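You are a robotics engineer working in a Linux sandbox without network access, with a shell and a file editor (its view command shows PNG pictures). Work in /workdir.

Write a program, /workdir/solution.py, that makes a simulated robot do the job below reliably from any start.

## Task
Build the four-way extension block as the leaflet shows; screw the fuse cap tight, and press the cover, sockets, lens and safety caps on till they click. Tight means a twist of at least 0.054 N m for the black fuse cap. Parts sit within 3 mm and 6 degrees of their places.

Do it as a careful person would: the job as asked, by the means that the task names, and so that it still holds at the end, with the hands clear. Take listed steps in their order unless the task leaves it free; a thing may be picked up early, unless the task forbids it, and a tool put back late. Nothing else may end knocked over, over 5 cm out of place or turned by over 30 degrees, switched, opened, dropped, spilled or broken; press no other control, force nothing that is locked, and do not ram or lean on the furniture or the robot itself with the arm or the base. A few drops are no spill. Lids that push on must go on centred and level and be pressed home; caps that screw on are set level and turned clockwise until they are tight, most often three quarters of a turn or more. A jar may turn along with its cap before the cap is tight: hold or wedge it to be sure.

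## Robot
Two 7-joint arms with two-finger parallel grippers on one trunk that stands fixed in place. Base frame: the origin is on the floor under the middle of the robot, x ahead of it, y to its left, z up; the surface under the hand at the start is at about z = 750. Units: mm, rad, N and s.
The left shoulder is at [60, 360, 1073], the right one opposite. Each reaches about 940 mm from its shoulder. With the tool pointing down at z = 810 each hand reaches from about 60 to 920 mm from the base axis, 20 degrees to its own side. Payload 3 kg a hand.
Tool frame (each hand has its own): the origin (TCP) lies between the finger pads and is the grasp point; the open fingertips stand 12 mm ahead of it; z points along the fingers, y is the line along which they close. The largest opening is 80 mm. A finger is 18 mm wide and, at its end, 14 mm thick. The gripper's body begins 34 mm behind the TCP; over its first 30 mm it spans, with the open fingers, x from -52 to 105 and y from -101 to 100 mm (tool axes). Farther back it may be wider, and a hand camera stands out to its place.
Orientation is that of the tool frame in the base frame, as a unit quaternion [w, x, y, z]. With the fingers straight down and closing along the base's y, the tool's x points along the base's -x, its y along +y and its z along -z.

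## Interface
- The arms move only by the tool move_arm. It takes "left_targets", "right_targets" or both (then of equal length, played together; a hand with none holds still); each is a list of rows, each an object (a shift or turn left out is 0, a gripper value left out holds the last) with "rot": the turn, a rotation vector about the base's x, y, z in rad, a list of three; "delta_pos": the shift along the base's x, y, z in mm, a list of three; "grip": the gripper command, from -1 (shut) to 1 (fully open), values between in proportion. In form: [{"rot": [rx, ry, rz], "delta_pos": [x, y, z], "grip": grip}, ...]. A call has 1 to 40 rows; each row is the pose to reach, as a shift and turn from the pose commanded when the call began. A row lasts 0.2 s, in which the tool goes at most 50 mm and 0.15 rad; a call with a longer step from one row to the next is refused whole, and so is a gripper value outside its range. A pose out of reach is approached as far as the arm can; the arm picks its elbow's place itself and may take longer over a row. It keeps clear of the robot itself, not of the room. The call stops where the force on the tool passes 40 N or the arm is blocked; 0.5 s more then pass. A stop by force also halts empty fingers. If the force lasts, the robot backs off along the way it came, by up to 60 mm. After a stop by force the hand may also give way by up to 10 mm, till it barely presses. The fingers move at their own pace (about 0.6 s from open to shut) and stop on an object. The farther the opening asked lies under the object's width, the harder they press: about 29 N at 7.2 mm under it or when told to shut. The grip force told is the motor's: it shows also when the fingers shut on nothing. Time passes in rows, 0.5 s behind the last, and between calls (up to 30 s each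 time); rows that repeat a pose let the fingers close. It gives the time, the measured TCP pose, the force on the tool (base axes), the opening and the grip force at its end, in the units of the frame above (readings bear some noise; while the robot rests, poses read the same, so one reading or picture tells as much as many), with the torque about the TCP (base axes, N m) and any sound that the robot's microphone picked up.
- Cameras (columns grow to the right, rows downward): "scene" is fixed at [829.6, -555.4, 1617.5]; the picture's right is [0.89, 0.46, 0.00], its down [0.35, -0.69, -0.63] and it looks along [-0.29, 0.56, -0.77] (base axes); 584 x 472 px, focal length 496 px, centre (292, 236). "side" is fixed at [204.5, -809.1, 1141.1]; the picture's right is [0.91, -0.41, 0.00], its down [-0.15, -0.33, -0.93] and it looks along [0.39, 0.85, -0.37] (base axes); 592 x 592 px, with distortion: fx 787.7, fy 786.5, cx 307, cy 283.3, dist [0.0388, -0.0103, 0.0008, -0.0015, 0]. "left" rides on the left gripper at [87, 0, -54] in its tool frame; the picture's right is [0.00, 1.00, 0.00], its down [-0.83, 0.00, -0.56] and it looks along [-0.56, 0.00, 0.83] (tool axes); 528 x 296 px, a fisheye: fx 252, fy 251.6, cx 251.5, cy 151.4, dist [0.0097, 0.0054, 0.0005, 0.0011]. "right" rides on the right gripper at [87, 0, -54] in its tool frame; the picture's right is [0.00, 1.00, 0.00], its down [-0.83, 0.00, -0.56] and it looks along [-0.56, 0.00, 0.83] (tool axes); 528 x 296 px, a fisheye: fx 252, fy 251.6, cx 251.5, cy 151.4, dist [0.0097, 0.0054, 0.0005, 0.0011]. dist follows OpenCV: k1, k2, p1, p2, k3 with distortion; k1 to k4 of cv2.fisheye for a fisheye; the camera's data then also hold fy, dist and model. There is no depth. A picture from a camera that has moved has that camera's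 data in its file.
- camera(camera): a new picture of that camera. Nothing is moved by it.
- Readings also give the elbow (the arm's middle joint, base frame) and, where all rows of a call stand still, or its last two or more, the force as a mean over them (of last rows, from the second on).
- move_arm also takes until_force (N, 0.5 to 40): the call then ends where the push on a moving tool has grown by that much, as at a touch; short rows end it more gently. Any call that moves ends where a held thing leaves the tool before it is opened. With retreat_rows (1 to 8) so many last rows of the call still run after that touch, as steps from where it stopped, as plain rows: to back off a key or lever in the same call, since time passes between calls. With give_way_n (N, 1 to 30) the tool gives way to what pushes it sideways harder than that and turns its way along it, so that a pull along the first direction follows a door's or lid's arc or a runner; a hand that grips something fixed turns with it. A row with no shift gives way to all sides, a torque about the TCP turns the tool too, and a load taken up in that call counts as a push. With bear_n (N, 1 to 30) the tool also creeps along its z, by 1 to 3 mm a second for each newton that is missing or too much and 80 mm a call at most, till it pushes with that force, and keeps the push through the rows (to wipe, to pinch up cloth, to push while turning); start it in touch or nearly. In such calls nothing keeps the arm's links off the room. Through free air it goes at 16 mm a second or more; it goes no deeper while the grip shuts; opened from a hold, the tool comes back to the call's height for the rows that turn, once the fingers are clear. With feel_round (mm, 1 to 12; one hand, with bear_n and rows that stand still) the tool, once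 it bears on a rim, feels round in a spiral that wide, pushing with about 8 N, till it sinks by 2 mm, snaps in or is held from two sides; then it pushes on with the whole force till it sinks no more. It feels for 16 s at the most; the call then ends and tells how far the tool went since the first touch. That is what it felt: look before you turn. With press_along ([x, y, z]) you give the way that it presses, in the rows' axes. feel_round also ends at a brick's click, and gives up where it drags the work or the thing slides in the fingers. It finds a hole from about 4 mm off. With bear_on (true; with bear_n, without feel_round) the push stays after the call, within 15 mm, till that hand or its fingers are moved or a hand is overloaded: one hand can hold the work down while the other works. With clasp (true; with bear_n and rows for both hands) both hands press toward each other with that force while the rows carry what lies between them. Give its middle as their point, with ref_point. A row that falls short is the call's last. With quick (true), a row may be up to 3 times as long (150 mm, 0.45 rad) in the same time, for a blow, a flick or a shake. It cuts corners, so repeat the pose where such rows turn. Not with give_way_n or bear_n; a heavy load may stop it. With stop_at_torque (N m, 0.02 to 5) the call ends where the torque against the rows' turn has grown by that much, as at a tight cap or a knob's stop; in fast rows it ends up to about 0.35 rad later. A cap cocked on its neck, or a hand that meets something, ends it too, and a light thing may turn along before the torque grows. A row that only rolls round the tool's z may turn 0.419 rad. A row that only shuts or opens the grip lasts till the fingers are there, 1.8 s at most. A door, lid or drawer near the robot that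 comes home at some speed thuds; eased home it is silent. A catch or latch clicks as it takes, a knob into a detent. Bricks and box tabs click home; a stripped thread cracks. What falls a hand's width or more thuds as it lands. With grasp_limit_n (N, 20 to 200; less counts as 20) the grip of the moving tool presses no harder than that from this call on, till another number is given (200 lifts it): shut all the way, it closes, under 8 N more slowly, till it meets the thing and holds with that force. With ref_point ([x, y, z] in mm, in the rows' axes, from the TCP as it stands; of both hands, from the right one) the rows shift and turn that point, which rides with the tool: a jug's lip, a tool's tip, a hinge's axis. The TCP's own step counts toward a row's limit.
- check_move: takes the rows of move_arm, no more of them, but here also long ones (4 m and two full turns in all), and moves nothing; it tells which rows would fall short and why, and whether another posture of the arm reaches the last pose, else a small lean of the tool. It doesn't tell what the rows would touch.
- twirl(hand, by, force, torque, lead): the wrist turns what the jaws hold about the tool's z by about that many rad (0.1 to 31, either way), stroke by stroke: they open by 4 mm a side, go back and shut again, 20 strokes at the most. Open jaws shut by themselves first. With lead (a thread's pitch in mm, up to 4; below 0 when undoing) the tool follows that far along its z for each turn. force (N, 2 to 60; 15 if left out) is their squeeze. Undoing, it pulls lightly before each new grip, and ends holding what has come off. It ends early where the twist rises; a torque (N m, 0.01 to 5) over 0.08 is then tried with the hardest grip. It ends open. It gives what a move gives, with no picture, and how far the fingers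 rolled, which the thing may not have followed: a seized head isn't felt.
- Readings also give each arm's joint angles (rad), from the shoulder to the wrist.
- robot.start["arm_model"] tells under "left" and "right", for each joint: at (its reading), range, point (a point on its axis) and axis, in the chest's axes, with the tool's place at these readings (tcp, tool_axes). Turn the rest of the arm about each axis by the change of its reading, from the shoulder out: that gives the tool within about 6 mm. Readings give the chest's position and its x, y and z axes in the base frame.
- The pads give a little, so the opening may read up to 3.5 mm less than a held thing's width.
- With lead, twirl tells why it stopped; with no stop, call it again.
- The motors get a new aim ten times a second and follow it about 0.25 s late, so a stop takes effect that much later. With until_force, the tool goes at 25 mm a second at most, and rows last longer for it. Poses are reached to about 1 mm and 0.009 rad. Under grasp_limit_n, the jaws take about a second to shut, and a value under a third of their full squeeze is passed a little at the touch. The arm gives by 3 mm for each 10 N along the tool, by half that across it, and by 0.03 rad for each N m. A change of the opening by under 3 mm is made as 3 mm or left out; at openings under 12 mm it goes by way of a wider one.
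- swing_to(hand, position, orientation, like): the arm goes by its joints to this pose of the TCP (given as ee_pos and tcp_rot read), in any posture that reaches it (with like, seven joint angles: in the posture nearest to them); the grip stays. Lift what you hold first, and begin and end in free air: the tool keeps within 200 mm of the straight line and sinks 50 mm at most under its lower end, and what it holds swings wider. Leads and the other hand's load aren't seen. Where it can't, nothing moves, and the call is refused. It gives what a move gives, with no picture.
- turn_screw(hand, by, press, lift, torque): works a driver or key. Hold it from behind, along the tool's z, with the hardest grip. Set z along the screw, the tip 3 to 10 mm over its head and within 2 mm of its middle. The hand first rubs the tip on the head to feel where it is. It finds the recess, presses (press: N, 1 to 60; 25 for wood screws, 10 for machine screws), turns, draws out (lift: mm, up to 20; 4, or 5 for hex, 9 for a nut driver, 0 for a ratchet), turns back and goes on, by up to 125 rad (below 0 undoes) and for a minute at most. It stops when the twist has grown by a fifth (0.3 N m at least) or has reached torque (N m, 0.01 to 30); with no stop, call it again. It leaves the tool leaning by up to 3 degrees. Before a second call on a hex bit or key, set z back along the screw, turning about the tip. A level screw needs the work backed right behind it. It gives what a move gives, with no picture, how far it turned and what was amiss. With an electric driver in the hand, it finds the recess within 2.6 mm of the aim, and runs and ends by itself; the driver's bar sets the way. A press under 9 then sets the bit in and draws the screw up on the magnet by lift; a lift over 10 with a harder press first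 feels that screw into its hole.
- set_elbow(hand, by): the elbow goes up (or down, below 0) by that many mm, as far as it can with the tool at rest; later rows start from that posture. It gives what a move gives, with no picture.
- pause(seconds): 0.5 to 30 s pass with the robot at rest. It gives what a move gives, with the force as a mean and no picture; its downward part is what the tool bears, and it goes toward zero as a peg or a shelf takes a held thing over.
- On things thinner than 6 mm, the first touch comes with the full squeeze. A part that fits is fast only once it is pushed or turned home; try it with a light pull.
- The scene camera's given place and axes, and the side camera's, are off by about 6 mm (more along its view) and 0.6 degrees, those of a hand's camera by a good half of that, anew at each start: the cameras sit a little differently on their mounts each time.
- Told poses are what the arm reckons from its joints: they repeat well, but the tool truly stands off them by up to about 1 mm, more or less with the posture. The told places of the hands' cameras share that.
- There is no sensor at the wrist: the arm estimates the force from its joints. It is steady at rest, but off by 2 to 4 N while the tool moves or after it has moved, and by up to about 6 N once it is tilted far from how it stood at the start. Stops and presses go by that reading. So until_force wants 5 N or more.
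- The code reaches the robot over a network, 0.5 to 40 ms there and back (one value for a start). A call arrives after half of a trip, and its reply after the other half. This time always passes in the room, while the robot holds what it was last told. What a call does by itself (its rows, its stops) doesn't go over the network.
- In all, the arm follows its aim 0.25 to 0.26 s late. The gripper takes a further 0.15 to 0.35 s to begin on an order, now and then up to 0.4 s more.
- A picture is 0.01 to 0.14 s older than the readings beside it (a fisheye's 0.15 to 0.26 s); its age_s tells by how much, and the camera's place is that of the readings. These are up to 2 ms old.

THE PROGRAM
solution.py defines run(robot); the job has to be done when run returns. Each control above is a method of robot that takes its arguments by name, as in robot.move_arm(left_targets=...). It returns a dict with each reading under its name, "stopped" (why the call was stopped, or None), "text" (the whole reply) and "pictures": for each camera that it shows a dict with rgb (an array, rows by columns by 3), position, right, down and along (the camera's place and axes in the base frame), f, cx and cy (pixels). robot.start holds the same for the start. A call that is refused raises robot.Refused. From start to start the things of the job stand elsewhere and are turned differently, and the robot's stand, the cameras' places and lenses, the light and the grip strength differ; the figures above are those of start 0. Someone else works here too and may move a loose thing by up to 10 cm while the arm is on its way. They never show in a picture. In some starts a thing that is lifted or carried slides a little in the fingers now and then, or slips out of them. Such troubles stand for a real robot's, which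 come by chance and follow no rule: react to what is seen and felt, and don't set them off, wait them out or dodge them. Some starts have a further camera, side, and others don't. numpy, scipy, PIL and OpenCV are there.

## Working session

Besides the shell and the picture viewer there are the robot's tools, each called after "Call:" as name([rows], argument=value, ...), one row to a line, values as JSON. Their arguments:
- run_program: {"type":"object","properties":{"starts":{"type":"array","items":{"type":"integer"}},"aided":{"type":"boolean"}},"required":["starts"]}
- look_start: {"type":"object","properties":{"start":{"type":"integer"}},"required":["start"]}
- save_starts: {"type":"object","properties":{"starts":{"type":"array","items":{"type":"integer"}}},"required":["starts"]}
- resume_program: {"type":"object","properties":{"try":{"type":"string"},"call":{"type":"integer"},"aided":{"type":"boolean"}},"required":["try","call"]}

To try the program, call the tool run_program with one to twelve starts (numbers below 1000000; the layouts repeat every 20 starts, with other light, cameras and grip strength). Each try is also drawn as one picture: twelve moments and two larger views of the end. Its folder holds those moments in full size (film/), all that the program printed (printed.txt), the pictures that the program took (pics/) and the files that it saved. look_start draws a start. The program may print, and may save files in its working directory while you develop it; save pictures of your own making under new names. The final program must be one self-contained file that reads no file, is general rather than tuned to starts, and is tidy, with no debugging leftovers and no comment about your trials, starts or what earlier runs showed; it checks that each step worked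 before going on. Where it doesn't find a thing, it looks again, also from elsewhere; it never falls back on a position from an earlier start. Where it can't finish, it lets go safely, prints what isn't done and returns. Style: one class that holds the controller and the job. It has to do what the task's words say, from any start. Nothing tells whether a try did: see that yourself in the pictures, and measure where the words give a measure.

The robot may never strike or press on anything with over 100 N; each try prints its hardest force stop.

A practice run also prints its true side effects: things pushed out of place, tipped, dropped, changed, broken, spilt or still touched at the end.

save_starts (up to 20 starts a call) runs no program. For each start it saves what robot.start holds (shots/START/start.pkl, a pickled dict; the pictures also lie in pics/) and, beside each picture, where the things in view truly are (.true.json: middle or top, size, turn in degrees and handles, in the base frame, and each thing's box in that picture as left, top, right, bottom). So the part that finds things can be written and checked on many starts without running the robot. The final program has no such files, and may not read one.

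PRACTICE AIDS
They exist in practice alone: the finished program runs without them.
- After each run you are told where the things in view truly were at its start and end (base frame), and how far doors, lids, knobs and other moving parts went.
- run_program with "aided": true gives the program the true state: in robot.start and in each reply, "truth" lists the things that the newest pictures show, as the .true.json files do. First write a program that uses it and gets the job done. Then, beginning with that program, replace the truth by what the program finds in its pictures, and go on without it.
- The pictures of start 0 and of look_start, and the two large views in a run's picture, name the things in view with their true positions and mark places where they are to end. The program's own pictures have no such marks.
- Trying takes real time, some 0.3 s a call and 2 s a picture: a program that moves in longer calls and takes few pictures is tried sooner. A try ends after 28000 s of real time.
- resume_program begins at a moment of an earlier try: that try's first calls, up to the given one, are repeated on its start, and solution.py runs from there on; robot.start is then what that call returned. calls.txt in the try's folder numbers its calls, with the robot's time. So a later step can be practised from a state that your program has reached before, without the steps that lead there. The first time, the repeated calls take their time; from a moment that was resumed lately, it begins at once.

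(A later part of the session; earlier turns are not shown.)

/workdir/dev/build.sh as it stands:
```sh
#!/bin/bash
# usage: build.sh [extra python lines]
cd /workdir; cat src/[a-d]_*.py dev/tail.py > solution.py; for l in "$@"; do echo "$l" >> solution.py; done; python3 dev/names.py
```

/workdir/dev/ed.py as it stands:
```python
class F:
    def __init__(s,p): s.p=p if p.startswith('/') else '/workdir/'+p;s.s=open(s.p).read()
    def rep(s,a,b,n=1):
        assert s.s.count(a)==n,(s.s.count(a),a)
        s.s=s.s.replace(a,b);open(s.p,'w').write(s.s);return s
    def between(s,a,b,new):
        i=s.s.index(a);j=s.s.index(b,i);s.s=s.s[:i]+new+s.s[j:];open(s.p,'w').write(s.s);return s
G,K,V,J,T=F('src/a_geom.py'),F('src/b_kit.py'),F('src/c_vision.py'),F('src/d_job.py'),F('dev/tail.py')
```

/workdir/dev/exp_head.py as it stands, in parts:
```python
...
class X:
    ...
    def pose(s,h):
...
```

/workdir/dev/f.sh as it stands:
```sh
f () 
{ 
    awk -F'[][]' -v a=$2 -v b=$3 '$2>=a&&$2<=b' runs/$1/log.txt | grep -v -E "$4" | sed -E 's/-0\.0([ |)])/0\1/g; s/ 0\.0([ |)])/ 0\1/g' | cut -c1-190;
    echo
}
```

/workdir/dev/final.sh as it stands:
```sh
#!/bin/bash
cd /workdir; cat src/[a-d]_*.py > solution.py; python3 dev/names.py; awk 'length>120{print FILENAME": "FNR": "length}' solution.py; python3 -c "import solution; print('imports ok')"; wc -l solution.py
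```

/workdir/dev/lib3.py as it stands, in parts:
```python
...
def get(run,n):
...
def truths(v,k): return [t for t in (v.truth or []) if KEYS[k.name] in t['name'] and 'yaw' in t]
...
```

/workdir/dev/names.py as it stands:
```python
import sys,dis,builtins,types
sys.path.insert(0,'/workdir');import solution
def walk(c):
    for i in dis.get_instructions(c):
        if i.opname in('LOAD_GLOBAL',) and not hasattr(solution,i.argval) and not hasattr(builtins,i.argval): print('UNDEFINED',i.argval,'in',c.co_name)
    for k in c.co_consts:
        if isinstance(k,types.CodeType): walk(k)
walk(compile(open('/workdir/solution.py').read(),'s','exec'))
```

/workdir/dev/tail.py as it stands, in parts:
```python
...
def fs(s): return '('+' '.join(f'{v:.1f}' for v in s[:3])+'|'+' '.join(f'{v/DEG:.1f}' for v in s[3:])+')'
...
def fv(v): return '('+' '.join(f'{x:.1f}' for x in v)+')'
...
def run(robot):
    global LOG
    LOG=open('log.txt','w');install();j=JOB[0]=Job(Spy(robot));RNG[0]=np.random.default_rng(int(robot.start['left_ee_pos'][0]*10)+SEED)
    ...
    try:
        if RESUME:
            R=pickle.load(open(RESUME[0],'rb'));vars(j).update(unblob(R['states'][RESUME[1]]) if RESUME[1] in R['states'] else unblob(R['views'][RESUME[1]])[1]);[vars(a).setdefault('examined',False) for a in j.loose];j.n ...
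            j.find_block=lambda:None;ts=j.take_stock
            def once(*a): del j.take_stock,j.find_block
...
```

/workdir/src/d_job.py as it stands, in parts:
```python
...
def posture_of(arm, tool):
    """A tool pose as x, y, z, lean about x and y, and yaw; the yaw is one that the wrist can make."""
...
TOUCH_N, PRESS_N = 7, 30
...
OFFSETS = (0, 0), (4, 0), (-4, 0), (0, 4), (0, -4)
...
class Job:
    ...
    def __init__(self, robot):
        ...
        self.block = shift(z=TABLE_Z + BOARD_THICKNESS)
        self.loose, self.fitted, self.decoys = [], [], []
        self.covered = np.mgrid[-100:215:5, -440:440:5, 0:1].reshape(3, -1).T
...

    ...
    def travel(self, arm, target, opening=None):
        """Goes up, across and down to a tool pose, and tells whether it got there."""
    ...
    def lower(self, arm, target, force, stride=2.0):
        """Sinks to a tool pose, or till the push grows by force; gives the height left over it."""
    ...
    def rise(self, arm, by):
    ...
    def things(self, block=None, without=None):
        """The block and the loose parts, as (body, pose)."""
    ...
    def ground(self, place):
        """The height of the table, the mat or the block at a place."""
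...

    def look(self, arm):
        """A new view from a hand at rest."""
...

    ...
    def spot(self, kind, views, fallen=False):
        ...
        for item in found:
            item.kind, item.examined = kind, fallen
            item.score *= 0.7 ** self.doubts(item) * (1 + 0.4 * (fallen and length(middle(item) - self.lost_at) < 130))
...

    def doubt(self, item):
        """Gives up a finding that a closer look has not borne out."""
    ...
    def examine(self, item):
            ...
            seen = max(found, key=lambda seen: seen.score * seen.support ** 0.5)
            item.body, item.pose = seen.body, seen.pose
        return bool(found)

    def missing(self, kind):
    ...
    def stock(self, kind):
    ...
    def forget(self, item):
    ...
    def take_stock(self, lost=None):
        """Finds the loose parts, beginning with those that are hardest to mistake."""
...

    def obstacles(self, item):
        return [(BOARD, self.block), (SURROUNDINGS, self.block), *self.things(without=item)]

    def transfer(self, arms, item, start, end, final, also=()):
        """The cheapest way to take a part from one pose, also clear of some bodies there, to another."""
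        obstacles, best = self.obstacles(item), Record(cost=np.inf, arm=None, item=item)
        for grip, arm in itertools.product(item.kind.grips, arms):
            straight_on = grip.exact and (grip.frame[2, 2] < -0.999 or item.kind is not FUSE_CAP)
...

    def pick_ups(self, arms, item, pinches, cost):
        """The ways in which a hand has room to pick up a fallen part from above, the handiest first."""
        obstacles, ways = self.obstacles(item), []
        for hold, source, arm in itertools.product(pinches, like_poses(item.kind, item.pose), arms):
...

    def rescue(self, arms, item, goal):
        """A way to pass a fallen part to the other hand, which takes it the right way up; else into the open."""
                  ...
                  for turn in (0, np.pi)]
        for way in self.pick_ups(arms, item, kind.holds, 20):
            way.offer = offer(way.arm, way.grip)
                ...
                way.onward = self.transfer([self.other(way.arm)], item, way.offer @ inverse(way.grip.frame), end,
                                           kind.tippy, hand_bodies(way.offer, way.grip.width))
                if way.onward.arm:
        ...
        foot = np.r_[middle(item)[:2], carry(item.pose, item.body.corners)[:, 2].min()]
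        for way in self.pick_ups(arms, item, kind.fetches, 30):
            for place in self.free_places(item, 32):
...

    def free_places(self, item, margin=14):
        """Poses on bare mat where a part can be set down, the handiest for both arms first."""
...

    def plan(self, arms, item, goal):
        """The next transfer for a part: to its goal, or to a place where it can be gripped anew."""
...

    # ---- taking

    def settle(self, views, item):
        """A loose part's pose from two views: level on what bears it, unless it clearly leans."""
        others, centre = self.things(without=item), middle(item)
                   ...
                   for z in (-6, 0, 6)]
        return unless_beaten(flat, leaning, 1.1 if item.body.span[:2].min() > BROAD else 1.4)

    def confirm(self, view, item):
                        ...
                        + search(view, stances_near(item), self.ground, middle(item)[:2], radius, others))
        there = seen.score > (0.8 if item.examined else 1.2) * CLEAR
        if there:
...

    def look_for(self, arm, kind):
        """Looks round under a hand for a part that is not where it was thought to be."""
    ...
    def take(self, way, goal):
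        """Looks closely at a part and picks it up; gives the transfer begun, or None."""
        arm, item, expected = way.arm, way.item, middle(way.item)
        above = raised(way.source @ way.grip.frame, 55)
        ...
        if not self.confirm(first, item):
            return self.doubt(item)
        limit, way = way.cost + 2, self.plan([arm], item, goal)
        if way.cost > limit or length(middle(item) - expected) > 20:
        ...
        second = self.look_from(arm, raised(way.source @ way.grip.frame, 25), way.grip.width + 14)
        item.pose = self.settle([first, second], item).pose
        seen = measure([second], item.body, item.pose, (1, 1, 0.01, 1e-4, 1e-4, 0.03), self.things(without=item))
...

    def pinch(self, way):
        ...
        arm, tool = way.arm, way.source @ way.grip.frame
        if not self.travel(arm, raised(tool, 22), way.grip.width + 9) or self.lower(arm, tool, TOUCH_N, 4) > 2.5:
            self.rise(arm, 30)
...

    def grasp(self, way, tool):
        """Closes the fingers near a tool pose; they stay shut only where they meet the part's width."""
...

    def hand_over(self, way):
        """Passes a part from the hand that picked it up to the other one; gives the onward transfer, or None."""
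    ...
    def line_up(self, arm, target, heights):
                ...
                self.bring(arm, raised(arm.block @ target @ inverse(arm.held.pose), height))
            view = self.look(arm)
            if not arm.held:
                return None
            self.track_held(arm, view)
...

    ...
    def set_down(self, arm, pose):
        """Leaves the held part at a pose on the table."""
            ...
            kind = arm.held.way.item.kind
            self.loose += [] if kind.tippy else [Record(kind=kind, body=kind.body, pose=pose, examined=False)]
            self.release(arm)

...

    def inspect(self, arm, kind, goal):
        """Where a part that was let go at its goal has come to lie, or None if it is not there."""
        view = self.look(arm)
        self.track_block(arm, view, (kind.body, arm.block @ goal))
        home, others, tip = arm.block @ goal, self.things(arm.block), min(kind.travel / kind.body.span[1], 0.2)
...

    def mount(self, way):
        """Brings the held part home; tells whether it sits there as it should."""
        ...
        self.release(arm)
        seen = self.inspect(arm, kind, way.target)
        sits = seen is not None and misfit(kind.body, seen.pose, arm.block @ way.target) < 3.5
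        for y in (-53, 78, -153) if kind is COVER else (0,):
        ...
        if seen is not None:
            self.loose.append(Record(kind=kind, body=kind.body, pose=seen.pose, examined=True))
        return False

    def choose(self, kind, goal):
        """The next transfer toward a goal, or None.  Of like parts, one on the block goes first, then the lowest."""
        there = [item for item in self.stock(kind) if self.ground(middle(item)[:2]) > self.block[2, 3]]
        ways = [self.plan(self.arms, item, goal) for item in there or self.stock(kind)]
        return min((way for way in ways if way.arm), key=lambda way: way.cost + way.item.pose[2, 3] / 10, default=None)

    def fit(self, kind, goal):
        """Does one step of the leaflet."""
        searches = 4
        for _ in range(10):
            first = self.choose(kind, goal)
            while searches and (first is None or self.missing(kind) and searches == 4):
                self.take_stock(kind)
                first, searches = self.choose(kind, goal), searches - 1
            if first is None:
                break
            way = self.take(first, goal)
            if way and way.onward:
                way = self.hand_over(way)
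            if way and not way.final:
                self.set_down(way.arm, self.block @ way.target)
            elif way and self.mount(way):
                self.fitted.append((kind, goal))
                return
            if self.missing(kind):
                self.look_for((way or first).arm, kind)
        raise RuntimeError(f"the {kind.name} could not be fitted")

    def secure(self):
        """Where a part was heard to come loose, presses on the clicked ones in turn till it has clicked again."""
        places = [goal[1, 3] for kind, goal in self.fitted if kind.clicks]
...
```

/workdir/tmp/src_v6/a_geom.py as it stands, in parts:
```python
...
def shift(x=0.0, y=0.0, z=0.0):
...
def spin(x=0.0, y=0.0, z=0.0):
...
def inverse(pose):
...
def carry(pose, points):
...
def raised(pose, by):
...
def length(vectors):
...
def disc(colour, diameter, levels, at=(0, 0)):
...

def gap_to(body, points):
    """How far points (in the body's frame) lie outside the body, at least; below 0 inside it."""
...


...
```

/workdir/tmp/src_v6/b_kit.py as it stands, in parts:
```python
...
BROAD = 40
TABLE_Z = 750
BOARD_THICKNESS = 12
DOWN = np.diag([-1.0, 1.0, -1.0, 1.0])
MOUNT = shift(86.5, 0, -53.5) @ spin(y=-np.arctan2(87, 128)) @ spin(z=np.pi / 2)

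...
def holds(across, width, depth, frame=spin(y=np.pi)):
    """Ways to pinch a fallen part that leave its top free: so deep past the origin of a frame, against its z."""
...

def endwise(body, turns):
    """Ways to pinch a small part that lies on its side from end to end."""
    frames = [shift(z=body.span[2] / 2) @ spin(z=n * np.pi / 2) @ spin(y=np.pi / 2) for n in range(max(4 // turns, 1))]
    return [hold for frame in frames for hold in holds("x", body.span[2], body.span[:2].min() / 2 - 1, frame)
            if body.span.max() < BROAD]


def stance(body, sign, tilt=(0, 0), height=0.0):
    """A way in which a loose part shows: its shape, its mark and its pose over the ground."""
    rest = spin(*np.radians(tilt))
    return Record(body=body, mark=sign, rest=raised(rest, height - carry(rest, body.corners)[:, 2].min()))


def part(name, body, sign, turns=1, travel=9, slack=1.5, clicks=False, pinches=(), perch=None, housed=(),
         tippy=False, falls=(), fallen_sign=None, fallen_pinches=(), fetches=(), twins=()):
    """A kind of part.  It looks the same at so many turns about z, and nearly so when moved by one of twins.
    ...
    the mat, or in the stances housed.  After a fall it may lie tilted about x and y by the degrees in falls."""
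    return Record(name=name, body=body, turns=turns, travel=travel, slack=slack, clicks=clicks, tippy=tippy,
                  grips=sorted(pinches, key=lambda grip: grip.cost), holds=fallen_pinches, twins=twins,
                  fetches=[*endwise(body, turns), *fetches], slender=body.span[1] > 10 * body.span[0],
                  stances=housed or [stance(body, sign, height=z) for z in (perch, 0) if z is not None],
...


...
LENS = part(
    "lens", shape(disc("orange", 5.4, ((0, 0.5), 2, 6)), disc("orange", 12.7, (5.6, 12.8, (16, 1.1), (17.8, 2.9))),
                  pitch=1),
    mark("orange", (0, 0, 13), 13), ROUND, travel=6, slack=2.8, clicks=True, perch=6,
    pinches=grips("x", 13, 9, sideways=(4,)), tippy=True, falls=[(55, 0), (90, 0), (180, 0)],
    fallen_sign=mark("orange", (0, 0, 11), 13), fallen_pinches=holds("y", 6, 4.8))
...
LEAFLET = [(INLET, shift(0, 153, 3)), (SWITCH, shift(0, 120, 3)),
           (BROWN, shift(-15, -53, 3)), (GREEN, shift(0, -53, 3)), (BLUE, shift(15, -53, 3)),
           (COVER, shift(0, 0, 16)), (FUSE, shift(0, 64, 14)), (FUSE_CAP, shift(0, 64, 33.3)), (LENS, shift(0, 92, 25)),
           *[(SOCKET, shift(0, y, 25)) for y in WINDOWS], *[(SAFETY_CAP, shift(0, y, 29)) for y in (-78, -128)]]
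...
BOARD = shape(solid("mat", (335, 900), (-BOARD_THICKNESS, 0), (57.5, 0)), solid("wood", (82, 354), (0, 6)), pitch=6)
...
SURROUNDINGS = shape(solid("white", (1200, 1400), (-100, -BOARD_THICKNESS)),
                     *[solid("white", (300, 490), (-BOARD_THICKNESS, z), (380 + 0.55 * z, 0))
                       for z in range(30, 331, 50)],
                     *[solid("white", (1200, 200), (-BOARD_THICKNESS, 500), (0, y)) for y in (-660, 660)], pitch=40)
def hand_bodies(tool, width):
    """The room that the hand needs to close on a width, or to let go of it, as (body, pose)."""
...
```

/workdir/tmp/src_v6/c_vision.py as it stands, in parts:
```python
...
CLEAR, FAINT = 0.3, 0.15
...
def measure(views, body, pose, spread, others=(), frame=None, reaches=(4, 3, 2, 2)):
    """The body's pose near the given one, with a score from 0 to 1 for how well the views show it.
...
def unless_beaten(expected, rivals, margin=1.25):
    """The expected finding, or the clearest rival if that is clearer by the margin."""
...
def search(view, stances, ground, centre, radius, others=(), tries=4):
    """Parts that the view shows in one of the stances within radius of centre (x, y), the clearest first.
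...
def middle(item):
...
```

```bash
cd /workdir/dev && cat > e_.py <<'E'
from ed import *
K.rep('''disc("orange", 5.4, ((0, 0.5), 2, 6))''','''disc("orange", 6.8, ((0, 1.7), 3, 6))''')
K.rep('''BOARD_THICKNESS = 12
''','''BOARD_THICKNESS = 12
HOLDER_HEIGHT = 12
''')
G.rep('''def gap_to(body, points):''','''def cloud(points):
    """A body of bare points, with no inside."""
    return Record(points=points, low=np.inf, high=-np.inf)


def gap_to(body, points):''')
J.rep('''self.loose, self.fitted, self.decoys = [], [], []''','''self.loose, self.fitted, self.decoys, self.snags = [], [], [], []''')
J.rep('''item.kind, item.examined = kind, fallen''','''item.kind, item.views = kind, []''')
J.rep('''            item.body, item.pose = seen.body, seen.pose
        return bool(found)''','''            item.body, item.pose, item.views = seen.body, seen.pose, views
        return bool(found)''')
J.between('''    def obstacles(self, item):''','''        for grip, arm in itertools.product(item.kind.grips''','''    def transfer(self, arms, item, start, end, final, obstacles, also=()):
        """The cheapest way to take a part from one pose, also clear of some bodies there, to another."""
        best = Record(cost=np.inf, arm=None, item=item)
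''')
J.rep('''    def pick_ups(self, arms, item, pinches, cost):''','''    def pick_ups(self, arms, item, pinches, cost, obstacles):''')
J.rep('''        obstacles, ways = self.obstacles(item), []''','''        ways = []''')
J.rep('''    def rescue(self, arms, item, goal):''','''    def rescue(self, arms, item, goal, obstacles):''')
J.rep('''kind.holds, 20)''','''kind.holds, 20, obstacles)''').rep('''kind.fetches, 30)''','''kind.fetches, 30, obstacles)''')
J.rep('''kind.tippy, hand_bodies(''','''kind.tippy, obstacles, hand_bodies(''')
J.between('''    def plan(self, arms, item, goal):''','''    # ---- taking''','''    def route(self, arms, item, goal, obstacles):
        """The next transfer for a part: to its goal, or to a place where it can be gripped anew."""
        best = self.transfer(arms, item, item.pose, goal, True, obstacles)
        detour = 12 if item.kind.tippy else 2
        tries = 3 if best.cost > detour + 1 else 0
        for place in self.free_places(item) if tries else ():
            first = self.transfer(arms, item, item.pose, place, False, obstacles)
            if first.cost < np.inf:
                first.cost += detour + self.transfer(self.arms, item, place, goal, True, obstacles).cost
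            best = min(best, first, key=lambda way: way.cost)
            tries -= 1 if first.cost < np.inf else 0.2
            if tries <= 0:
                break
        return best if best.cost < np.inf else self.rescue(arms, item, goal, obstacles)

    def plan(self, arms, item, goal):
        """A part's route.  For a stray part it keeps off holders, and off places where a pinch failed, if it can."""
        obstacles = [(BOARD, self.block), (SURROUNDINGS, self.block), *self.things(without=item)]
        if item.views:
            holders = [carry(self.block, self.covered + (x / 2, y / 2, HOLDER_HEIGHT)) for x, y in OFFSETS]
            hazards = cloud(np.vstack(holders + self.snags)), np.eye(4)
            way = self.route(arms, item, self.block @ goal, [*obstacles, hazards])
            if way.arm:
                return way
        return self.route(arms, item, self.block @ goal, obstacles)

''')
J.rep('''        """A loose part's pose from two views: level on what bears it, unless it clearly leans."""''','''        """A loose part's pose, as the last of the views has it: level on what bears it, unless it clearly leans."""''')
J.rep('''        return unless_beaten(flat, leaning, 1.1 if item.body.span[:2].min() > BROAD else 1.4)
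''','''        seen = unless_beaten(flat, leaning, 1.1 if item.body.span[:2].min() > BROAD else 1.4)
        return measure(views[-1:], item.body, seen.pose, (1, 1, 0.01, 1e-4, 1e-4, 0.03), others)
''')
J.rep('''(0.8 if item.examined else 1.2)''','''(0.8 if item.views else 1.2)''')
J.rep('''        arm, item, expected = way.arm, way.item, middle(way.item)''','''        arm, item, known, expected = way.arm, way.item, way.item.pose, middle(way.item)''')
J.between('''        item.pose = self.settle([first, second], item).pose''','''            return self.doubt(item)
        item.pose = seen.pose''','''        seen = self.settle([first, second], item)
        if item.views:
            item.pose = known
            seen = unless_beaten(self.settle([*item.views, first, second], item), [seen])
        if seen.score < (FAINT if item.views else 0.85 * CLEAR):
''')
J.between('''        if not self.travel(arm, raised(tool, 22), way.grip.width + 9)''','''    def grasp(''','''        there = self.travel(arm, raised(tool, 22), way.grip.width + 9) and self.lower(arm, tool, TOUCH_N, 4) < 2.5
        if there:
            self.grasp(way, tool)
            self.forget(way.item)
        if not arm.held:
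            self.snags += [carry(tool, (0, side * (way.grip.width / 2 + 12), 6)) for side in (1, -1)]
        self.rise(arm, 25)
        if not there:
            self.take_stock(way.item.kind)
        return arm.held is not None

''')
J.rep('''pose=pose, examined=False)]''','''pose=pose, views=[])]''')
J.rep('''    def inspect(self, arm, kind, goal):
        """Where a part that was let go at its goal has come to lie, or None if it is not there."""
        view = self.look(arm)
''','''    def inspect(self, arm, kind, goal, view):
        """Where a part that was let go at its goal has come to lie, or None if it is not there."""
''')
J.rep('''        seen = self.inspect(arm, kind, way.target)
''','''        view = self.look(arm)
        seen = self.inspect(arm, kind, way.target, view)
''')
J.rep('''pose=seen.pose, examined=True))''','''pose=seen.pose, views=[view]))''')
J.rep('''        searches = 4
''','''        searches, self.snags = 4, []
''')
T.rep('''[vars(a).setdefault('examined',False) for a in j.loose]''','''[vars(a).setdefault('views',[]) for a in j.loose]''')
E
python3 e_.py; grep -n "examined\|\.obstacles(\|inspect(" *.py ../src/*.py | cut -c1-160; cd ..; dev/final.sh
```

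```text
e_.py:14:J.rep('''item.kind, item.examined = kind, fallen''','''item.kind, item.views = kind, []''')
e_.py:23:J.rep('''        obstacles, ways = self.obstacles(item), []''','''        ways = []''')
e_.py:59:J.rep('''(0.8 if item.examined else 1.2)''','''(0.8 if item.views else 1.2)''')
e_.py:80:J.rep('''pose=pose, examined=False)]''','''pose=pose, views=[])]''')
e_.py:81:J.rep('''    def inspect(self, arm, kind, goal):
e_.py:84:''','''    def inspect(self, arm, kind, goal, view):
e_.py:87:J.rep('''        seen = self.inspect(arm, kind, way.target)
e_.py:89:        seen = self.inspect(arm, kind, way.target, view)
e_.py:91:J.rep('''pose=seen.pose, examined=True))''','''pose=seen.pose, views=[view]))''')
e_.py:95:T.rep('''[vars(a).setdefault('examined',False) for a in j.loose]''','''[vars(a).setdefault('views',[]) for a in j.loose]''')
joint.py:19:    item=min(j.loose,key=lambda i:length(middle(i)[:2]-second.tool[:2,3]) + 50*(not i.examined))
joint2.py:19:    item=min(j.loose,key=lambda i:length(middle(i)[:2]-second.tool[:2,3]) + 50*(not i.examined))
../src/d_job.py:704:    def inspect(self, arm, kind, goal, view):
../src/d_job.py:733:        seen = self.inspect(arm, kind, way.target, view)
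imports ok
1508 solution.py
```

```bash
cd /workdir && sed -i 's/;TRUTH\[.now.\]=v.truth or \[\];CALLS/;[vars(i).setdefault("views",[v]*getattr(i,"examined",0)) for i in j.loose];vars(j).setdefault("snags",[]);TRUTH["now"]=v.truth or [];CALLS/' dev/lib3.py && grep -n "def get" -A2 dev/lib3.py | cut -c1-500 && dev/build.sh "RESUME=('/workdir/runs/033_start148/rec.pkl', 406);STOP=9"
```

```text
9:def get(run,n):
10-    v,s=unblob(rec(run)['views'][n]);j=Job.__new__(Job);j.lost_at=np.zeros(3);vars(j).update(s);[vars(a).setdefault("home",a.block) for a in j.arms];[a.held and vars(a.held).setdefault("gripped",a.held.pose) for a in j.arms];[vars(i).setdefault("views",[v]*getattr(i,"examined",0)) for i in j.loose];vars(j).setdefault("snags",[]);TRUTH["now"]=v.truth or [];CALLS[0]=n
11-    return v,j,j.arms[v.hand=='right']
```

Call:
resume_program(try="033_start148", call=406, aided=true)

```text
start 148: the program ran to its end; ended at 2149 s after 636 calls; force stops 0; side effects: none; picture: runs/034_start148/film.png
truly, at the start (base frame, mm): black mains inlet middle [836.0, 585.0, 773.0], turned -138.0 degrees; brown contact rail middle [675.0, 455.0, 778.0], turned -90.0 degrees; green contact rail middle [725.0, 455.0, 778.0], turned -90.0 degrees; blue contact rail middle [775.0, 455.0, 778.0], turned -90.0 degrees; red push switch middle [845.0, 425.0, 779.0], turned -90.0 degrees; cartridge fuse middle [845.0, 370.0, 778.0], turned -90.0 degrees; white extension block cover middle [840.0, 150.0, 769.0], turned -90.0 degrees; black fuse cap middle [850.0, -70.0, 770.0], turned -90.0 degrees; orange pilot lens middle [850.0, -125.0, 777.0], turned -90.0 degrees; grey socket insert middle [596.0, -8.0, 759.0], turned -101.0 degrees; grey socket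 insert middle [685.0, -155.0, 769.0], turned -90.0 degrees; grey socket insert middle [767.0, -80.0, 769.0], turned -90.0 degrees; grey socket insert middle [767.0, -155.0, 769.0], turned -90.0 degrees; yellow safety cap middle [584.0, -230.0, 762.0], turned -152.0 degrees; yellow safety cap middle [767.0, -230.0, 776.0], turned -90.0 degrees; grey trousers middle [594.0, -793.0, 764.0], its own corners (two of the hem, then the upper outer ends) [[372.0, -1060.0, 752.0], [568.0, -1222.0, 756.0], [804.0, -852.0, 756.0], [932.0, -576.0, 756.0]], the middle of its top edge [884.0, -745.0, 752.0], 54% lying open
truly, at the end (base frame, mm): black mains inlet middle [730.0, 303.0, 776.0], turned -90.0 degrees; brown contact rail middle [715.0, 97.0, 775.0], turned -90.0 degrees; green contact rail middle [730.0, 96.0, 775.0], turned -90.0 degrees; blue contact rail middle [745.0, 97.0, 775.0], turned -90.0 degrees; red push switch middle [730.0, 270.0, 782.0], turned 90.0 degrees; cartridge fuse middle [730.0, 214.0, 792.0], turned -105.0 degrees; white extension block cover middle [730.0, 150.0, 786.0], turned -90.0 degrees; black fuse cap middle [730.0, 214.0, 804.0], turned 139.0 degrees; orange pilot lens middle [704.0, -212.0, 769.0], turned 165.0 degrees; grey socket insert middle [596.0, -8.0, 759.0], turned -101.0 degrees; grey socket insert middle [685.0, -155.0, 769.0], turned -90.0 degrees; grey socket insert middle [767.0, -80.0, 769.0], turned -90.0 degrees; grey socket insert middle [767.0, -155.0, 769.0], turned -90.0 degrees; yellow safety cap middle [584.0, -230.0, 762.0], turned -152.0 degrees; yellow safety cap middle [767.0, -230.0, 776.0], turned -90.0 degrees
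Stopped: the lens could not be fitted. Not fitted: lens, socket, socket, socket, socket, safety cap, safety cap.
```

```bash
cd /workdir && source dev/f.sh; f 034_start148 400 1100 "~|spot" | head -50
```

```text
[406] ===== lens 8 cpu 3
[454]  EXAMINE True lens tilt 90 (703.3 -211.4 768.8) T-err(-0.7 0.6 -0.2) yaw 2 Ttilt 90
[458]  confirm False 0.22 0.23 (701.3 -220.0 768.8|13.4 120.6 120.6)
[458]  TAKE FAILED 0.23
[483]  EXAMINE True lens tilt 90 (703.5 -211.3 768.8) T-err(-0.5 0.7 -0.2) yaw 3 Ttilt 90
[489]  confirm True 0.40 0.40 (701.5 -219.9 768.8|13.6 120.5 120.5)
[492]  settle 0.35>0.36 (701.4 -220.2 768.8|15.2 119.6 119.6)
[492]  settle 0.34>0.34 (701.4 -220.1 768.7|14.7 119.8 119.8)
[492]  pinch right RESCUE cost 21.0 w6 s0.31 (700.3 -224.7 775.1|0 0 76.0) -> (480.0 -66.4 975.3|90.0 0 90.0) T-err(-0.4 0.5 -0.3) yaw 1 Ttilt 90
[495]    pinch/lower r t869 (700.2 -224.4 787.3) F (-0.2 1.4 -1.1) op 15.5 E-270 touch 
[544]  EXAMINE True lens tilt 90 (703.7 -211.4 768.8) T-err(-0.3 0.6 -0.2) yaw -0 Ttilt 90
[544]  PINCH FAILED
[544]  TAKE FAILED 0.35
[551]  confirm True 0.42 0.42 (701.5 -219.9 768.8|14.2 120.1 120.1)
[554]  settle 0.37>0.38 (701.6 -220.2 768.8|13.8 120.3 120.3)
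[554]  settle 0.34>0.34 (701.6 -220.0 768.7|14.2 120.1 120.1)
[554]  pinch right RESCUE cost 21.0 w6 s0.32 (700.5 -224.6 775.1|0 0 76.5) -> (480.0 -66.4 975.3|90.0 0 90.0) T-err(-0.3 0.6 -0.3) yaw 3 Ttilt 90
[557]    pinch/lower r t1003 (700.5 -225.1 787.3) F (-0.3 1.5 0.3) op 15.5 E-257 touch 
[608]  EXAMINE True lens tilt 90 (703.5 -211.1 768.8) T-err(-0.5 0.9 -0.2) yaw 2 Ttilt 90
[608]  PINCH FAILED
[608]  TAKE FAILED 0.35
[614]  confirm True 0.43 0.43 (701.5 -219.8 768.8|13.8 120.3 120.3)
[617]  settle 0.38>0.39 (701.5 -219.9 768.8|15.3 119.5 119.5)
[617]  settle 0.34>0.34 (701.6 -219.7 768.7|15.1 119.6 119.6)
[617]  pinch right RESCUE cost 21.0 w6 s0.33 (700.4 -224.3 775.1|0 0 75.6) -> (480.0 -66.4 975.3|90.0 0 90.0) T-err(-0.2 0.9 -0.3) yaw 2 Ttilt 90
[620]    pinch/lower r t1132 (701.6 -224.3 787.1) F (-0.9 1.5 -0.1) op 14.9 E-270 touch 
[669]  EXAMINE True lens tilt 90 (703.4 -211.2 768.8) T-err(-0.6 0.8 -0.2) yaw 2 Ttilt 90
[669]  PINCH FAILED
[669]  TAKE FAILED 0.34
[676]  confirm True 0.41 0.41 (701.6 -219.9 768.8|12.6 121.0 121.0)
[679]  settle 0.36>0.37 (701.7 -220.1 768.8|13.8 120.4 120.4)
[679]  settle 0.33>0.33 (701.7 -220.0 768.7|13.9 120.3 120.3)
[679]  pinch right RESCUE cost 21.0 w6 s0.32 (700.6 -224.6 775.1|0 0 76.8) -> (480.0 -66.4 975.3|90.0 0 90.0) T-err(-0.3 0.7 -0.3) yaw 2 Ttilt 90
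[682]    pinch/lower r t1268 (700.4 -224.8 787.4) F (0.2 1.0 -0.1) op 15.2 E-273 touch 
[732]  EXAMINE True lens tilt 90 (703.5 -211.3 768.8) T-err(-0.5 0.7 -0.2) yaw 2 Ttilt 90
[732]  PINCH FAILED
[732]  TAKE FAILED 0.36
[738]  confirm True 0.42 0.42 (701.6 -220.0 768.8|13.8 120.4 120.4)
[741]  settle 0.36>0.37 (701.5 -220.1 768.8|15.1 119.6 119.6)
[741]  settle 0.34>0.35 (701.5 -220.0 768.7|15.0 119.7 119.7)
[741]  pinch right RESCUE cost 21.0 w6 s0.32 (700.3 -224.6 775.1|0 0 75.7) -> (480.0 -66.4 975.3|90.0 0 90.0) T-err(-0.3 0.6 -0.3) yaw 1 Ttilt 90
[744]    pinch/lower r t1419 (700.6 -224.8 787.2) F (0.0 1.5 -0.9) op 14.9 E-273 touch 
[794]  EXAMINE True lens tilt 93 (703.6 -211.4 768.2) T-err(-0.4 0.6 -0.8) yaw 1 Ttilt 90
[794]  PINCH FAILED
[794]  TAKE FAILED 0.36
[799]  confirm True 0.39 0.39 (701.3 -219.6 768.6|9.9 120.8 114.3)
[802]  settle 0.33>0.35 (701.5 -219.9 768.8|15.8 119.2 119.2)
[802]  settle 0.32>0.35 (701.7 -219.8 768.6|15.1 119.6 119.6)
[802]  pinch right RESCUE cost 21.0 w6 s0.30 (700.5 -224.4 775.0|0 0 75.6) -> (480.0 -66.4 975.3|90.0 0 90.0) T-err(-0.1 0.8 -0.4) yaw 1 Ttilt 90
[805]    pinch/lower r t1567 (700.6 -224.7 787.2) F (-1.0 2.2 -0.6) op 14.9 E-273 touch 
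```

```bash
cd /workdir/dev && cat > e_.py <<'E'
from ed import *
K.between('def endwise(body, turns):','def stance(','''def endwise(body, turns):
    """Ways to pinch a part that lies on its side from end to end."""
    frames = [shift(z=body.span[2] / 2) @ spin(z=n * np.pi / 2) @ spin(y=np.pi / 2) for n in range(max(4 // turns, 1))]
    return [hold for frame in frames for hold in holds("x", body.span[2], body.span[:2].min() / 2 - 1, frame)]


def sidelong(pinches):
    """Ways to pinch a part that lies on its side at the places where it is gripped when it stands."""
    return [Record(frame=grip.frame @ shift(z=3) @ spin(y=side * tilt) @ shift(z=-back), width=grip.width,
                   cost=back / 10)
            for grip in pinches if grip.frame[2, 2] < -0.999 and not grip.aside
            for side in (1, -1) for tilt in np.radians(range(60, 121, 15)) for back in (0, 3.2, 6.4, 9.6)]


''')
K.rep('''    return Record(name=name, body=body, turns=turns,''','''    if body.span.max() < BROAD:
        fetches = [*fetches, *endwise(body, turns), *sidelong(pinches)]
    return Record(name=name, body=body, turns=turns,''')
K.rep('''fetches=[*endwise(body, turns), *fetches], slender''','''fetches=fetches, slender''')
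E
python3 e_.py; export OMP_NUM_THREADS=1; python3 - <<'E'
from lib3 import *
for run,n,name in (('034_start148',492,'lens'),('033_start148',429,'lens'),('033_start148',503,'lens'),('033_start148',793,'lens'),('033_start143',188,'brown rail'),('021_start47',578,'lens'),('018_start83',202,'switch')):
    v,j,arm=get(run,n)
    its=[i for i in j.loose if i.kind.name==name]
    if not its:
        t=truths(v,LENS)[0];print(t)
        it=Record(kind=LENS,body=LENS.body,pose=shift(*t['centre'])@spin(x=np.pi/2)@shift(z=-9),views=[v])
        it.pose=search(v,LENS.falls,j.ground,np.array(t['centre'][:2]),20,j.things())[0].pose;j.loose.append(it)
    else: it=its[0]
    t=time.time();w=j.plan(j.arms,it,LEAFLET[len(j.fitted)][1])
    print(run,n,len(it.views),fv(middle(it)),round(time.time()-t,1),w.cost,w.arm and (w.arm.name,w.grip.width,fs(posture_of(w.arm,w.source@w.grip.frame))))
E
```

```text
034_start148 492 3 (703.5 -211.2 768.8) 6.7 30.98081122116471 ('right', 13, '(705.5 -202.3 775.2|-0.0 0.0 77.1)')
033_start148 429 1 (704.0 -208.9 768.8) 9.0 20.94006491347077 ('right', 6, '(715.8 -202.1 775.2|-0.0 0.0 29.9)')
033_start148 503 1 (711.0 -226.1 768.8) 5.9 30.299723901132523 ('right', np.float64(17.8), '(715.1 -223.4 777.3|0.0 0.0 33.4)')
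{'name': 'orange pilot lens', 'centre': [730.0, -147.0, 769.0], 'size': [13.0, 13.0, 18.0], 'yaw': 62.0, 'tilt': 90, 'foot_top_z': [760.0, 777.0]}
033_start148 793 1 (729.1 -147.0 768.8) 15.5 inf None
033_start143 188 1 (699.9 220.6 767.1) 1.0 20.581840372280748 ('left', 3, '(691.8 220.0 778.7|-14.9 -1.2 94.7)')
021_start47 578 1 (758.5 -360.7 768.5) 6.6 30.307389105868754 ('right', np.float64(17.8), '(751.8 -359.1 775.4|-0.0 0.0 -13.2)')
018_start83 202 1 (747.1 364.9 775.1) 1.2 22.500556258743003 ('left', 20, '(760.3 377.6 784.7|-20.8 21.6 43.9)')
```

```bash
cd /workdir/dev && cat > e_.py <<'E'
from ed import *
J.rep('''    def look(self, arm):''','''    def on_block(self, point):
        return self.ground(point[:2]) > self.block[2, 3]

    def look(self, arm):''')
J.rep('''start, end, final, obstacles, also=()):''','''start, end, obstacles, also=()):''')
J.rep('''        best = Record(cost=np.inf, arm=None, item=item)
        for grip, arm''','''        best, final = Record(cost=np.inf, arm=None, item=item), self.on_block(end[:3, 3])
        for grip, arm''')
J.rep('''kind.tippy, obstacles, hand_bodies(''','''obstacles, hand_bodies(''')
J.rep('''item.pose, goal, True, obstacles)''','''item.pose, goal, obstacles)''').rep('''place, False, obstacles)''','''place, obstacles)''').rep('''place, goal, True, obstacles)''','''place, goal, obstacles)''')
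J.between('''    def choose(self, kind, goal):''','''    def fit(self, kind, goal):''','''    def choose(self, kind, goal):
        """The next transfer toward a goal, or None.  Of like parts, one on the block goes first, then the lowest."""
        there = [item for item in self.stock(kind) if self.on_block(middle(item))]
        ways = [self.plan(self.arms, item, goal) for item in there or self.stock(kind)]
        return min((way for way in ways if way.arm), key=lambda way: way.cost + way.item.pose[2, 3] / 10, default=None)

    def make_room(self, item):
        """Puts aside a part that lies close to one that no hand gets at; tells whether there is such a part."""
        for other in self.loose:
            gap = gap_to(other.body, carry(inverse(other.pose) @ item.pose, item.body.points)).min()
            if other is item or other.kind.tippy or gap > 25:
                continue
            places = (place for place in self.free_places(other) if length(place[:3, 3] - middle(item)) > 100)
            for place in itertools.islice(places, 1):
                way = self.plan(self.arms, other, inverse(self.block) @ place)
                if way.arm:
                    self.convey(way, inverse(self.block) @ place)
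                    return True
        return False

    def convey(self, way, goal):
        """Carries out a transfer toward a goal; tells whether the part is fitted by it."""
        way = self.take(way, goal)
        if way and way.onward:
            way = self.hand_over(way)
        if way and not way.final:
            self.set_down(way.arm, self.block @ way.target)
        return bool(way and way.final and self.mount(way))

''')
J.between('''            first = self.choose(kind, goal)
            while''','''        raise RuntimeError(f"the {kind.name} could not be fitted")''','''            way = self.choose(kind, goal)
            while searches and (way is None or self.missing(kind) and searches == 4):
                if way or searches == 4 or not any(map(self.make_room, self.stock(kind))):
                    self.take_stock(kind)
                way, searches = self.choose(kind, goal), searches - 1
            if way is None:
                break
            if self.convey(way, goal):
                self.fitted.append((kind, goal))
                return
            if self.missing(kind):
                self.look_for(way.arm, kind)
''')
J.rep('searches, self.snags = 4, []','searches, self.snags = 0, []')
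J.rep('while searches and (way is None or self.missing(kind) and searches == 4):','while searches < 6 and (way is None or self.missing(kind) and not searches):')
J.rep('if way or searches == 4 or not any(','if not searches or not any(')
J.rep('searches - 1','searches + 1')
E
python3 e_.py; cd ..; dev/final.sh; sed -n '/def fit(self/,/could not be fitted/p' src/d_job.py;  dev/build.sh "RESUME=('/workdir/runs/033_start148/rec.pkl', 594);STOP=9"
```

```text
imports ok
1539 solution.py
    def fit(self, kind, goal):
        """Does one step of the leaflet."""
        searches, self.snags = 0, []
        for _ in range(10):
            way = self.choose(kind, goal)
            while searches < 6 and (way is None or self.missing(kind) and not searches):
                if not searches or not any(map(self.make_room, self.stock(kind))):
                    self.take_stock(kind)
                way, searches = self.choose(kind, goal), searches + 1
            if way is None:
                break
            if self.convey(way, goal):
                self.fitted.append((kind, goal))
                return
            if self.missing(kind):
                self.look_for(way.arm, kind)
        raise RuntimeError(f"the {kind.name} could not be fitted")
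```

Call:
resume_program(try="033_start148", call=594, aided=true)

```text
start 148: the program ran to its end; ended at 2103 s after 525 calls; force stops 0; side effects: none; picture: runs/035_start148/film.png
truly, at the start (base frame, mm): black mains inlet middle [836.0, 585.0, 773.0], turned -138.0 degrees; brown contact rail middle [675.0, 455.0, 778.0], turned -90.0 degrees; green contact rail middle [725.0, 455.0, 778.0], turned -90.0 degrees; blue contact rail middle [775.0, 455.0, 778.0], turned -90.0 degrees; red push switch middle [845.0, 425.0, 779.0], turned -90.0 degrees; cartridge fuse middle [845.0, 370.0, 778.0], turned -90.0 degrees; white extension block cover middle [840.0, 150.0, 769.0], turned -90.0 degrees; black fuse cap middle [850.0, -70.0, 770.0], turned -90.0 degrees; orange pilot lens middle [850.0, -125.0, 777.0], turned -90.0 degrees; grey socket insert middle [596.0, -8.0, 759.0], turned -101.0 degrees; grey socket insert middle [685.0, -155.0, 769.0], turned -90.0 degrees; grey socket insert middle [767.0, -80.0, 769.0], turned -90.0 degrees; grey socket insert middle [767.0, -155.0, 769.0], turned -90.0 degrees; yellow safety cap middle [584.0, -230.0, 762.0], turned -152.0 degrees; yellow safety cap middle [767.0, -230.0, 776.0], turned -90.0 degrees; grey trousers middle [594.0, -793.0, 764.0], its own corners (two of the hem, then the upper outer ends) [[372.0, -1060.0, 752.0], [568.0, -1222.0, 756.0], [804.0, -852.0, 756.0], [932.0, -576.0, 756.0]], the middle of its top edge [884.0, -745.0, 752.0], 54% lying open
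truly, at the end (base frame, mm): black mains inlet middle [730.0, 303.0, 776.0], turned -90.0 degrees; brown contact rail middle [715.0, 97.0, 775.0], turned -90.0 degrees; green contact rail middle [730.0, 96.0, 775.0], turned -90.0 degrees; blue contact rail middle [745.0, 97.0, 775.0], turned -90.0 degrees; red push switch middle [730.0, 270.0, 782.0], turned 90.0 degrees; white extension block cover middle [730.0, 150.0, 786.0], turned -90.0 degrees; black fuse cap middle [730.0, 214.0, 804.0], turned 139.0 degrees; orange pilot lens middle [653.0, -91.0, 768.0], turned 62.0 degrees; grey socket insert middle [595.0, -8.0, 759.0], turned -101.0 degrees; grey socket insert middle [685.0, -155.0, 769.0], turned -90.0 degrees; grey socket insert middle [767.0, -80.0, 769.0], turned -90.0 degrees; grey socket insert middle [653.0, -47.0, 769.0], turned -85.0 degrees; yellow safety cap middle [584.0, -230.0, 762.0], turned -152.0 degrees; yellow safety cap middle [767.0, -230.0, 776.0], turned -90.0 degrees
truly, parts that move: top left built-in cupboard drawer slides from 0 (shut) to 353 (open) mm: 0 at the start, 0 to 0 on the way, 0 at the end
Stopped: the lens could not be fitted. Not fitted: lens, socket, socket, socket, socket, safety cap, safety cap.
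```

```bash
cd /workdir; source dev/f.sh; f 035_start148 400 1200 "~|spot" | head -50
```

```text
[594] ===== lens 8 cpu 2
[645]  EXAMINE True lens tilt 90 (729.1 -147.0 768.8) T-err(-0.9 0 -0.2) yaw -1 Ttilt 90
[649]  confirm True 0.66 0.66 (766.4 -155.3 762.5|0 0 -179.9)
[652]  settle 0.57>0.57 (766.2 -155.4 762.4|0 0 -179.8)
[652]  pinch right RELAY cost 0.6 w42 s0.48 (766.2 -155.4 781.9|0.0 0 0.2) -> (653.4 -50.2 781.9|0.0 0 0.0) T-err(-0.8 -0.4 0.4) yaw 0 Ttilt 0
[655]    pinch/lower r t1206 (766.6 -155.3 782.8) F (-0.8 2.3 -0.3) op 50.8 E-232  
[656]    grasp/set_opening r t1207 (766.7 -155.3 782.6) F (-0.6 2.2 -0.4) op 40.9 E-232  
[661]  held 0.38>0.38 0.38>0.38 0.38>0.38 (-0.7 -0.2 0|0.0 0 0.0) T-err(0 0.2 0.5) yaw 1 Ttilt 0
[661]  block 0.64>0.65 (728.8 149.3 762.1|0.0 0 0) T-err(-1.2 -0.7 0.5) yaw -0 Ttilt 0
[662]    set_down/lower r t1216 (653.2 -50.9 782.5) F (-0.5 2.2 -0.8) op 40.9 E-182 touch 
[663]    set_down/release r t1217 (653.2 -50.9 782.5) F (-0.5 2.4 -1.0) T [-0.15, 0.05, -0.14] op 40.9 E-182  
[664]    release/set_opening r t1218 (652.9 -50.9 782.5) F (-0.2 2.6 -0.2) T [-0.29, -0.02, -0.04] op 48.8 E-182  
[668]  confirm True 0.39 0.39 (721.8 -143.0 768.8|80.1 48.7 48.7)
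[671]  settle 0.32>0.34 (721.0 -142.6 768.8|80.5 47.8 47.8)
[671]  settle 0.30>0.31 (721.1 -142.5 768.8|80.7 47.2 47.2)
[671]  pinch right RELAY cost 31.0 w13 s0.29 (736.8 -151.3 775.2|0.0 0 -29.3) -> (661.3 -94.7 775.2|0.0 0 -29.3) T-err(-1.2 0.1 -0.2) yaw -1 Ttilt 90
[674]    pinch/lower r t1258 (737.0 -151.5 775.3) F (0.0 2.4 -0.2) op 22.1 E-210  
[675]    grasp/set_opening r t1259 (737.0 -151.5 775.3) F (0.0 2.4 -0.2) op 11.9 E-210  
[680]  held 0.31>0.30 0.31>0.31 (-0.8 -0.1 -0.1|0.0 0 0.0) T-err(0 0.4 0) yaw -1 Ttilt 90
[680]  block 0.64>0.65 (728.4 149.6 762.0|0.0 0 -0.1) T-err(-1.6 -0.4 0.4) yaw -0 Ttilt 0
[681]    set_down/lower r t1267 (661.1 -94.4 774.8) F (-0.2 2.3 0.8) op 11.9 E-183 touch 
[682]    set_down/release r t1267 (661.1 -94.3 774.9) F (-0.1 2.3 0.5) T [-0.25, 0.06, -0.05] op 11.9 E-183  
[683]    release/set_opening r t1269 (661.2 -93.5 774.8) F (-0.2 2.0 0.3) T [-0.17, -0.07, 0.06] op 19.8 E-183  
[709]  EXAMINE True lens tilt 90 (653.5 -88.7 768.8) T-err(-0.5 0.3 0.8) yaw 1 Ttilt 90
[714]  confirm True 0.48 0.49 (646.3 -84.5 768.8|80.7 47.4 47.4)
[717]  settle 0.50>0.52 (646.1 -84.8 768.8|79.9 49.2 49.2)
[717]  settle 0.43>0.44 (646.1 -84.7 768.6|80.0 49.1 49.1)
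[717]  pinch right RELAY cost 30.3 w17.8 s0.57 (650.9 -94.9 775.6|0.0 0 63.1) -> (650.3 -96.5 775.8|0.0 0 63.1) T-err(0.1 0.3 0.6) yaw 1 Ttilt 90
[720]    pinch/lower r t1348 (650.6 -94.6 775.4) F (-1.4 1.4 -1.1) op 27.1 E-216  
[721]    grasp/set_opening r t1349 (650.9 -94.9 775.8) F (-1.6 2.2 -1.8) op 16.5 E-215  
[726]  held 0.16>0.15 0.16>0.21 (-1.0 -0.3 -0.1|0 0 0) T-err(0.7 0.6 -1.4) yaw -5 Ttilt 94
[726]  block 0.00>0.00 (728.4 149.6 762.0|0.0 0 -0.1) T-err(-1.6 -0.4 0.4) yaw -0 Ttilt 0
[727]    set_down/lower r t1356 (649.7 -97.7 774.6) F (0.1 2.0 -1.0) op 16.5 E-215 touch 
[728]    set_down/release r t1357 (649.8 -97.6 774.7) F (0.1 1.9 -0.9) T [-0.43, 0.05, -0.04] op 16.5 E-215  
[729]    release/set_opening r t1358 (649.8 -97.3 774.2) F (-0.4 1.5 -0.7) T [-0.34, -0.02, 0.04] op 24.8 E-215  
[754]  EXAMINE True lens tilt 90 (652.9 -91.3 768.8) T-err(-0.1 -0.3 0.8) yaw 3 Ttilt 90
[760]  confirm True 0.45 0.46 (645.2 -86.6 768.8|81.7 44.7 44.7)
[763]  settle 0.48>0.51 (645.0 -87.2 768.7|81.1 46.4 46.4)
[763]  settle 0.42>0.41 (645.0 -87.1 768.7|81.1 46.4 46.4)
[763]  pinch right RELAY cost 30.3 w17.8 s0.52 (649.1 -97.6 775.7|0 0 59.5) -> (649.9 -96.3 775.8|0 0 59.5) T-err(-0.4 -0.6 0.7) yaw -0 Ttilt 90
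[766]    pinch/lower r t1435 (649.2 -97.7 775.4) F (-0.3 2.4 -1.1) op 27.1 E-197  
[767]    grasp/set_opening r t1436 (649.2 -97.7 775.4) F (-0.3 2.4 -1.1) op 16.5 E-197  
[772]  held 0.18>0.18 0.18>0.18 (-1.0 -0.3 -0.1|0.0 0 0) T-err(0.7 0.4 -1.1) yaw 5 Ttilt 93
[772]  block 0.00>0.00 (728.4 149.6 762.0|0.0 0 -0.1) T-err(-1.6 -0.4 0.4) yaw -0 Ttilt 0
[773]    set_down/lower r t1444 (649.5 -96.5 774.3) F (-1.1 2.0 -0.3) op 16.5 E-195 touch 
[774]    set_down/release r t1445 (649.5 -96.5 774.3) F (-1.1 2.0 0) T [-0.32, 0.07, 0.07] op 16.5 E-195  
[775]    release/set_opening r t1446 (649.2 -96.8 774.3) F (-0.8 1.8 -0.9) T [-0.23, 0.13, -0.06] op 24.8 E-195  
[801]  EXAMINE True lens tilt 90 (652.2 -90.8 768.8) T-err(-0.8 0.2 0.8) yaw 2 Ttilt 90
[806]  confirm True 0.46 0.46 (644.9 -85.9 768.8|81.3 45.7 45.7)
[809]  settle 0.51>0.51 (644.6 -86.1 768.8|80.7 47.2 47.2)
```

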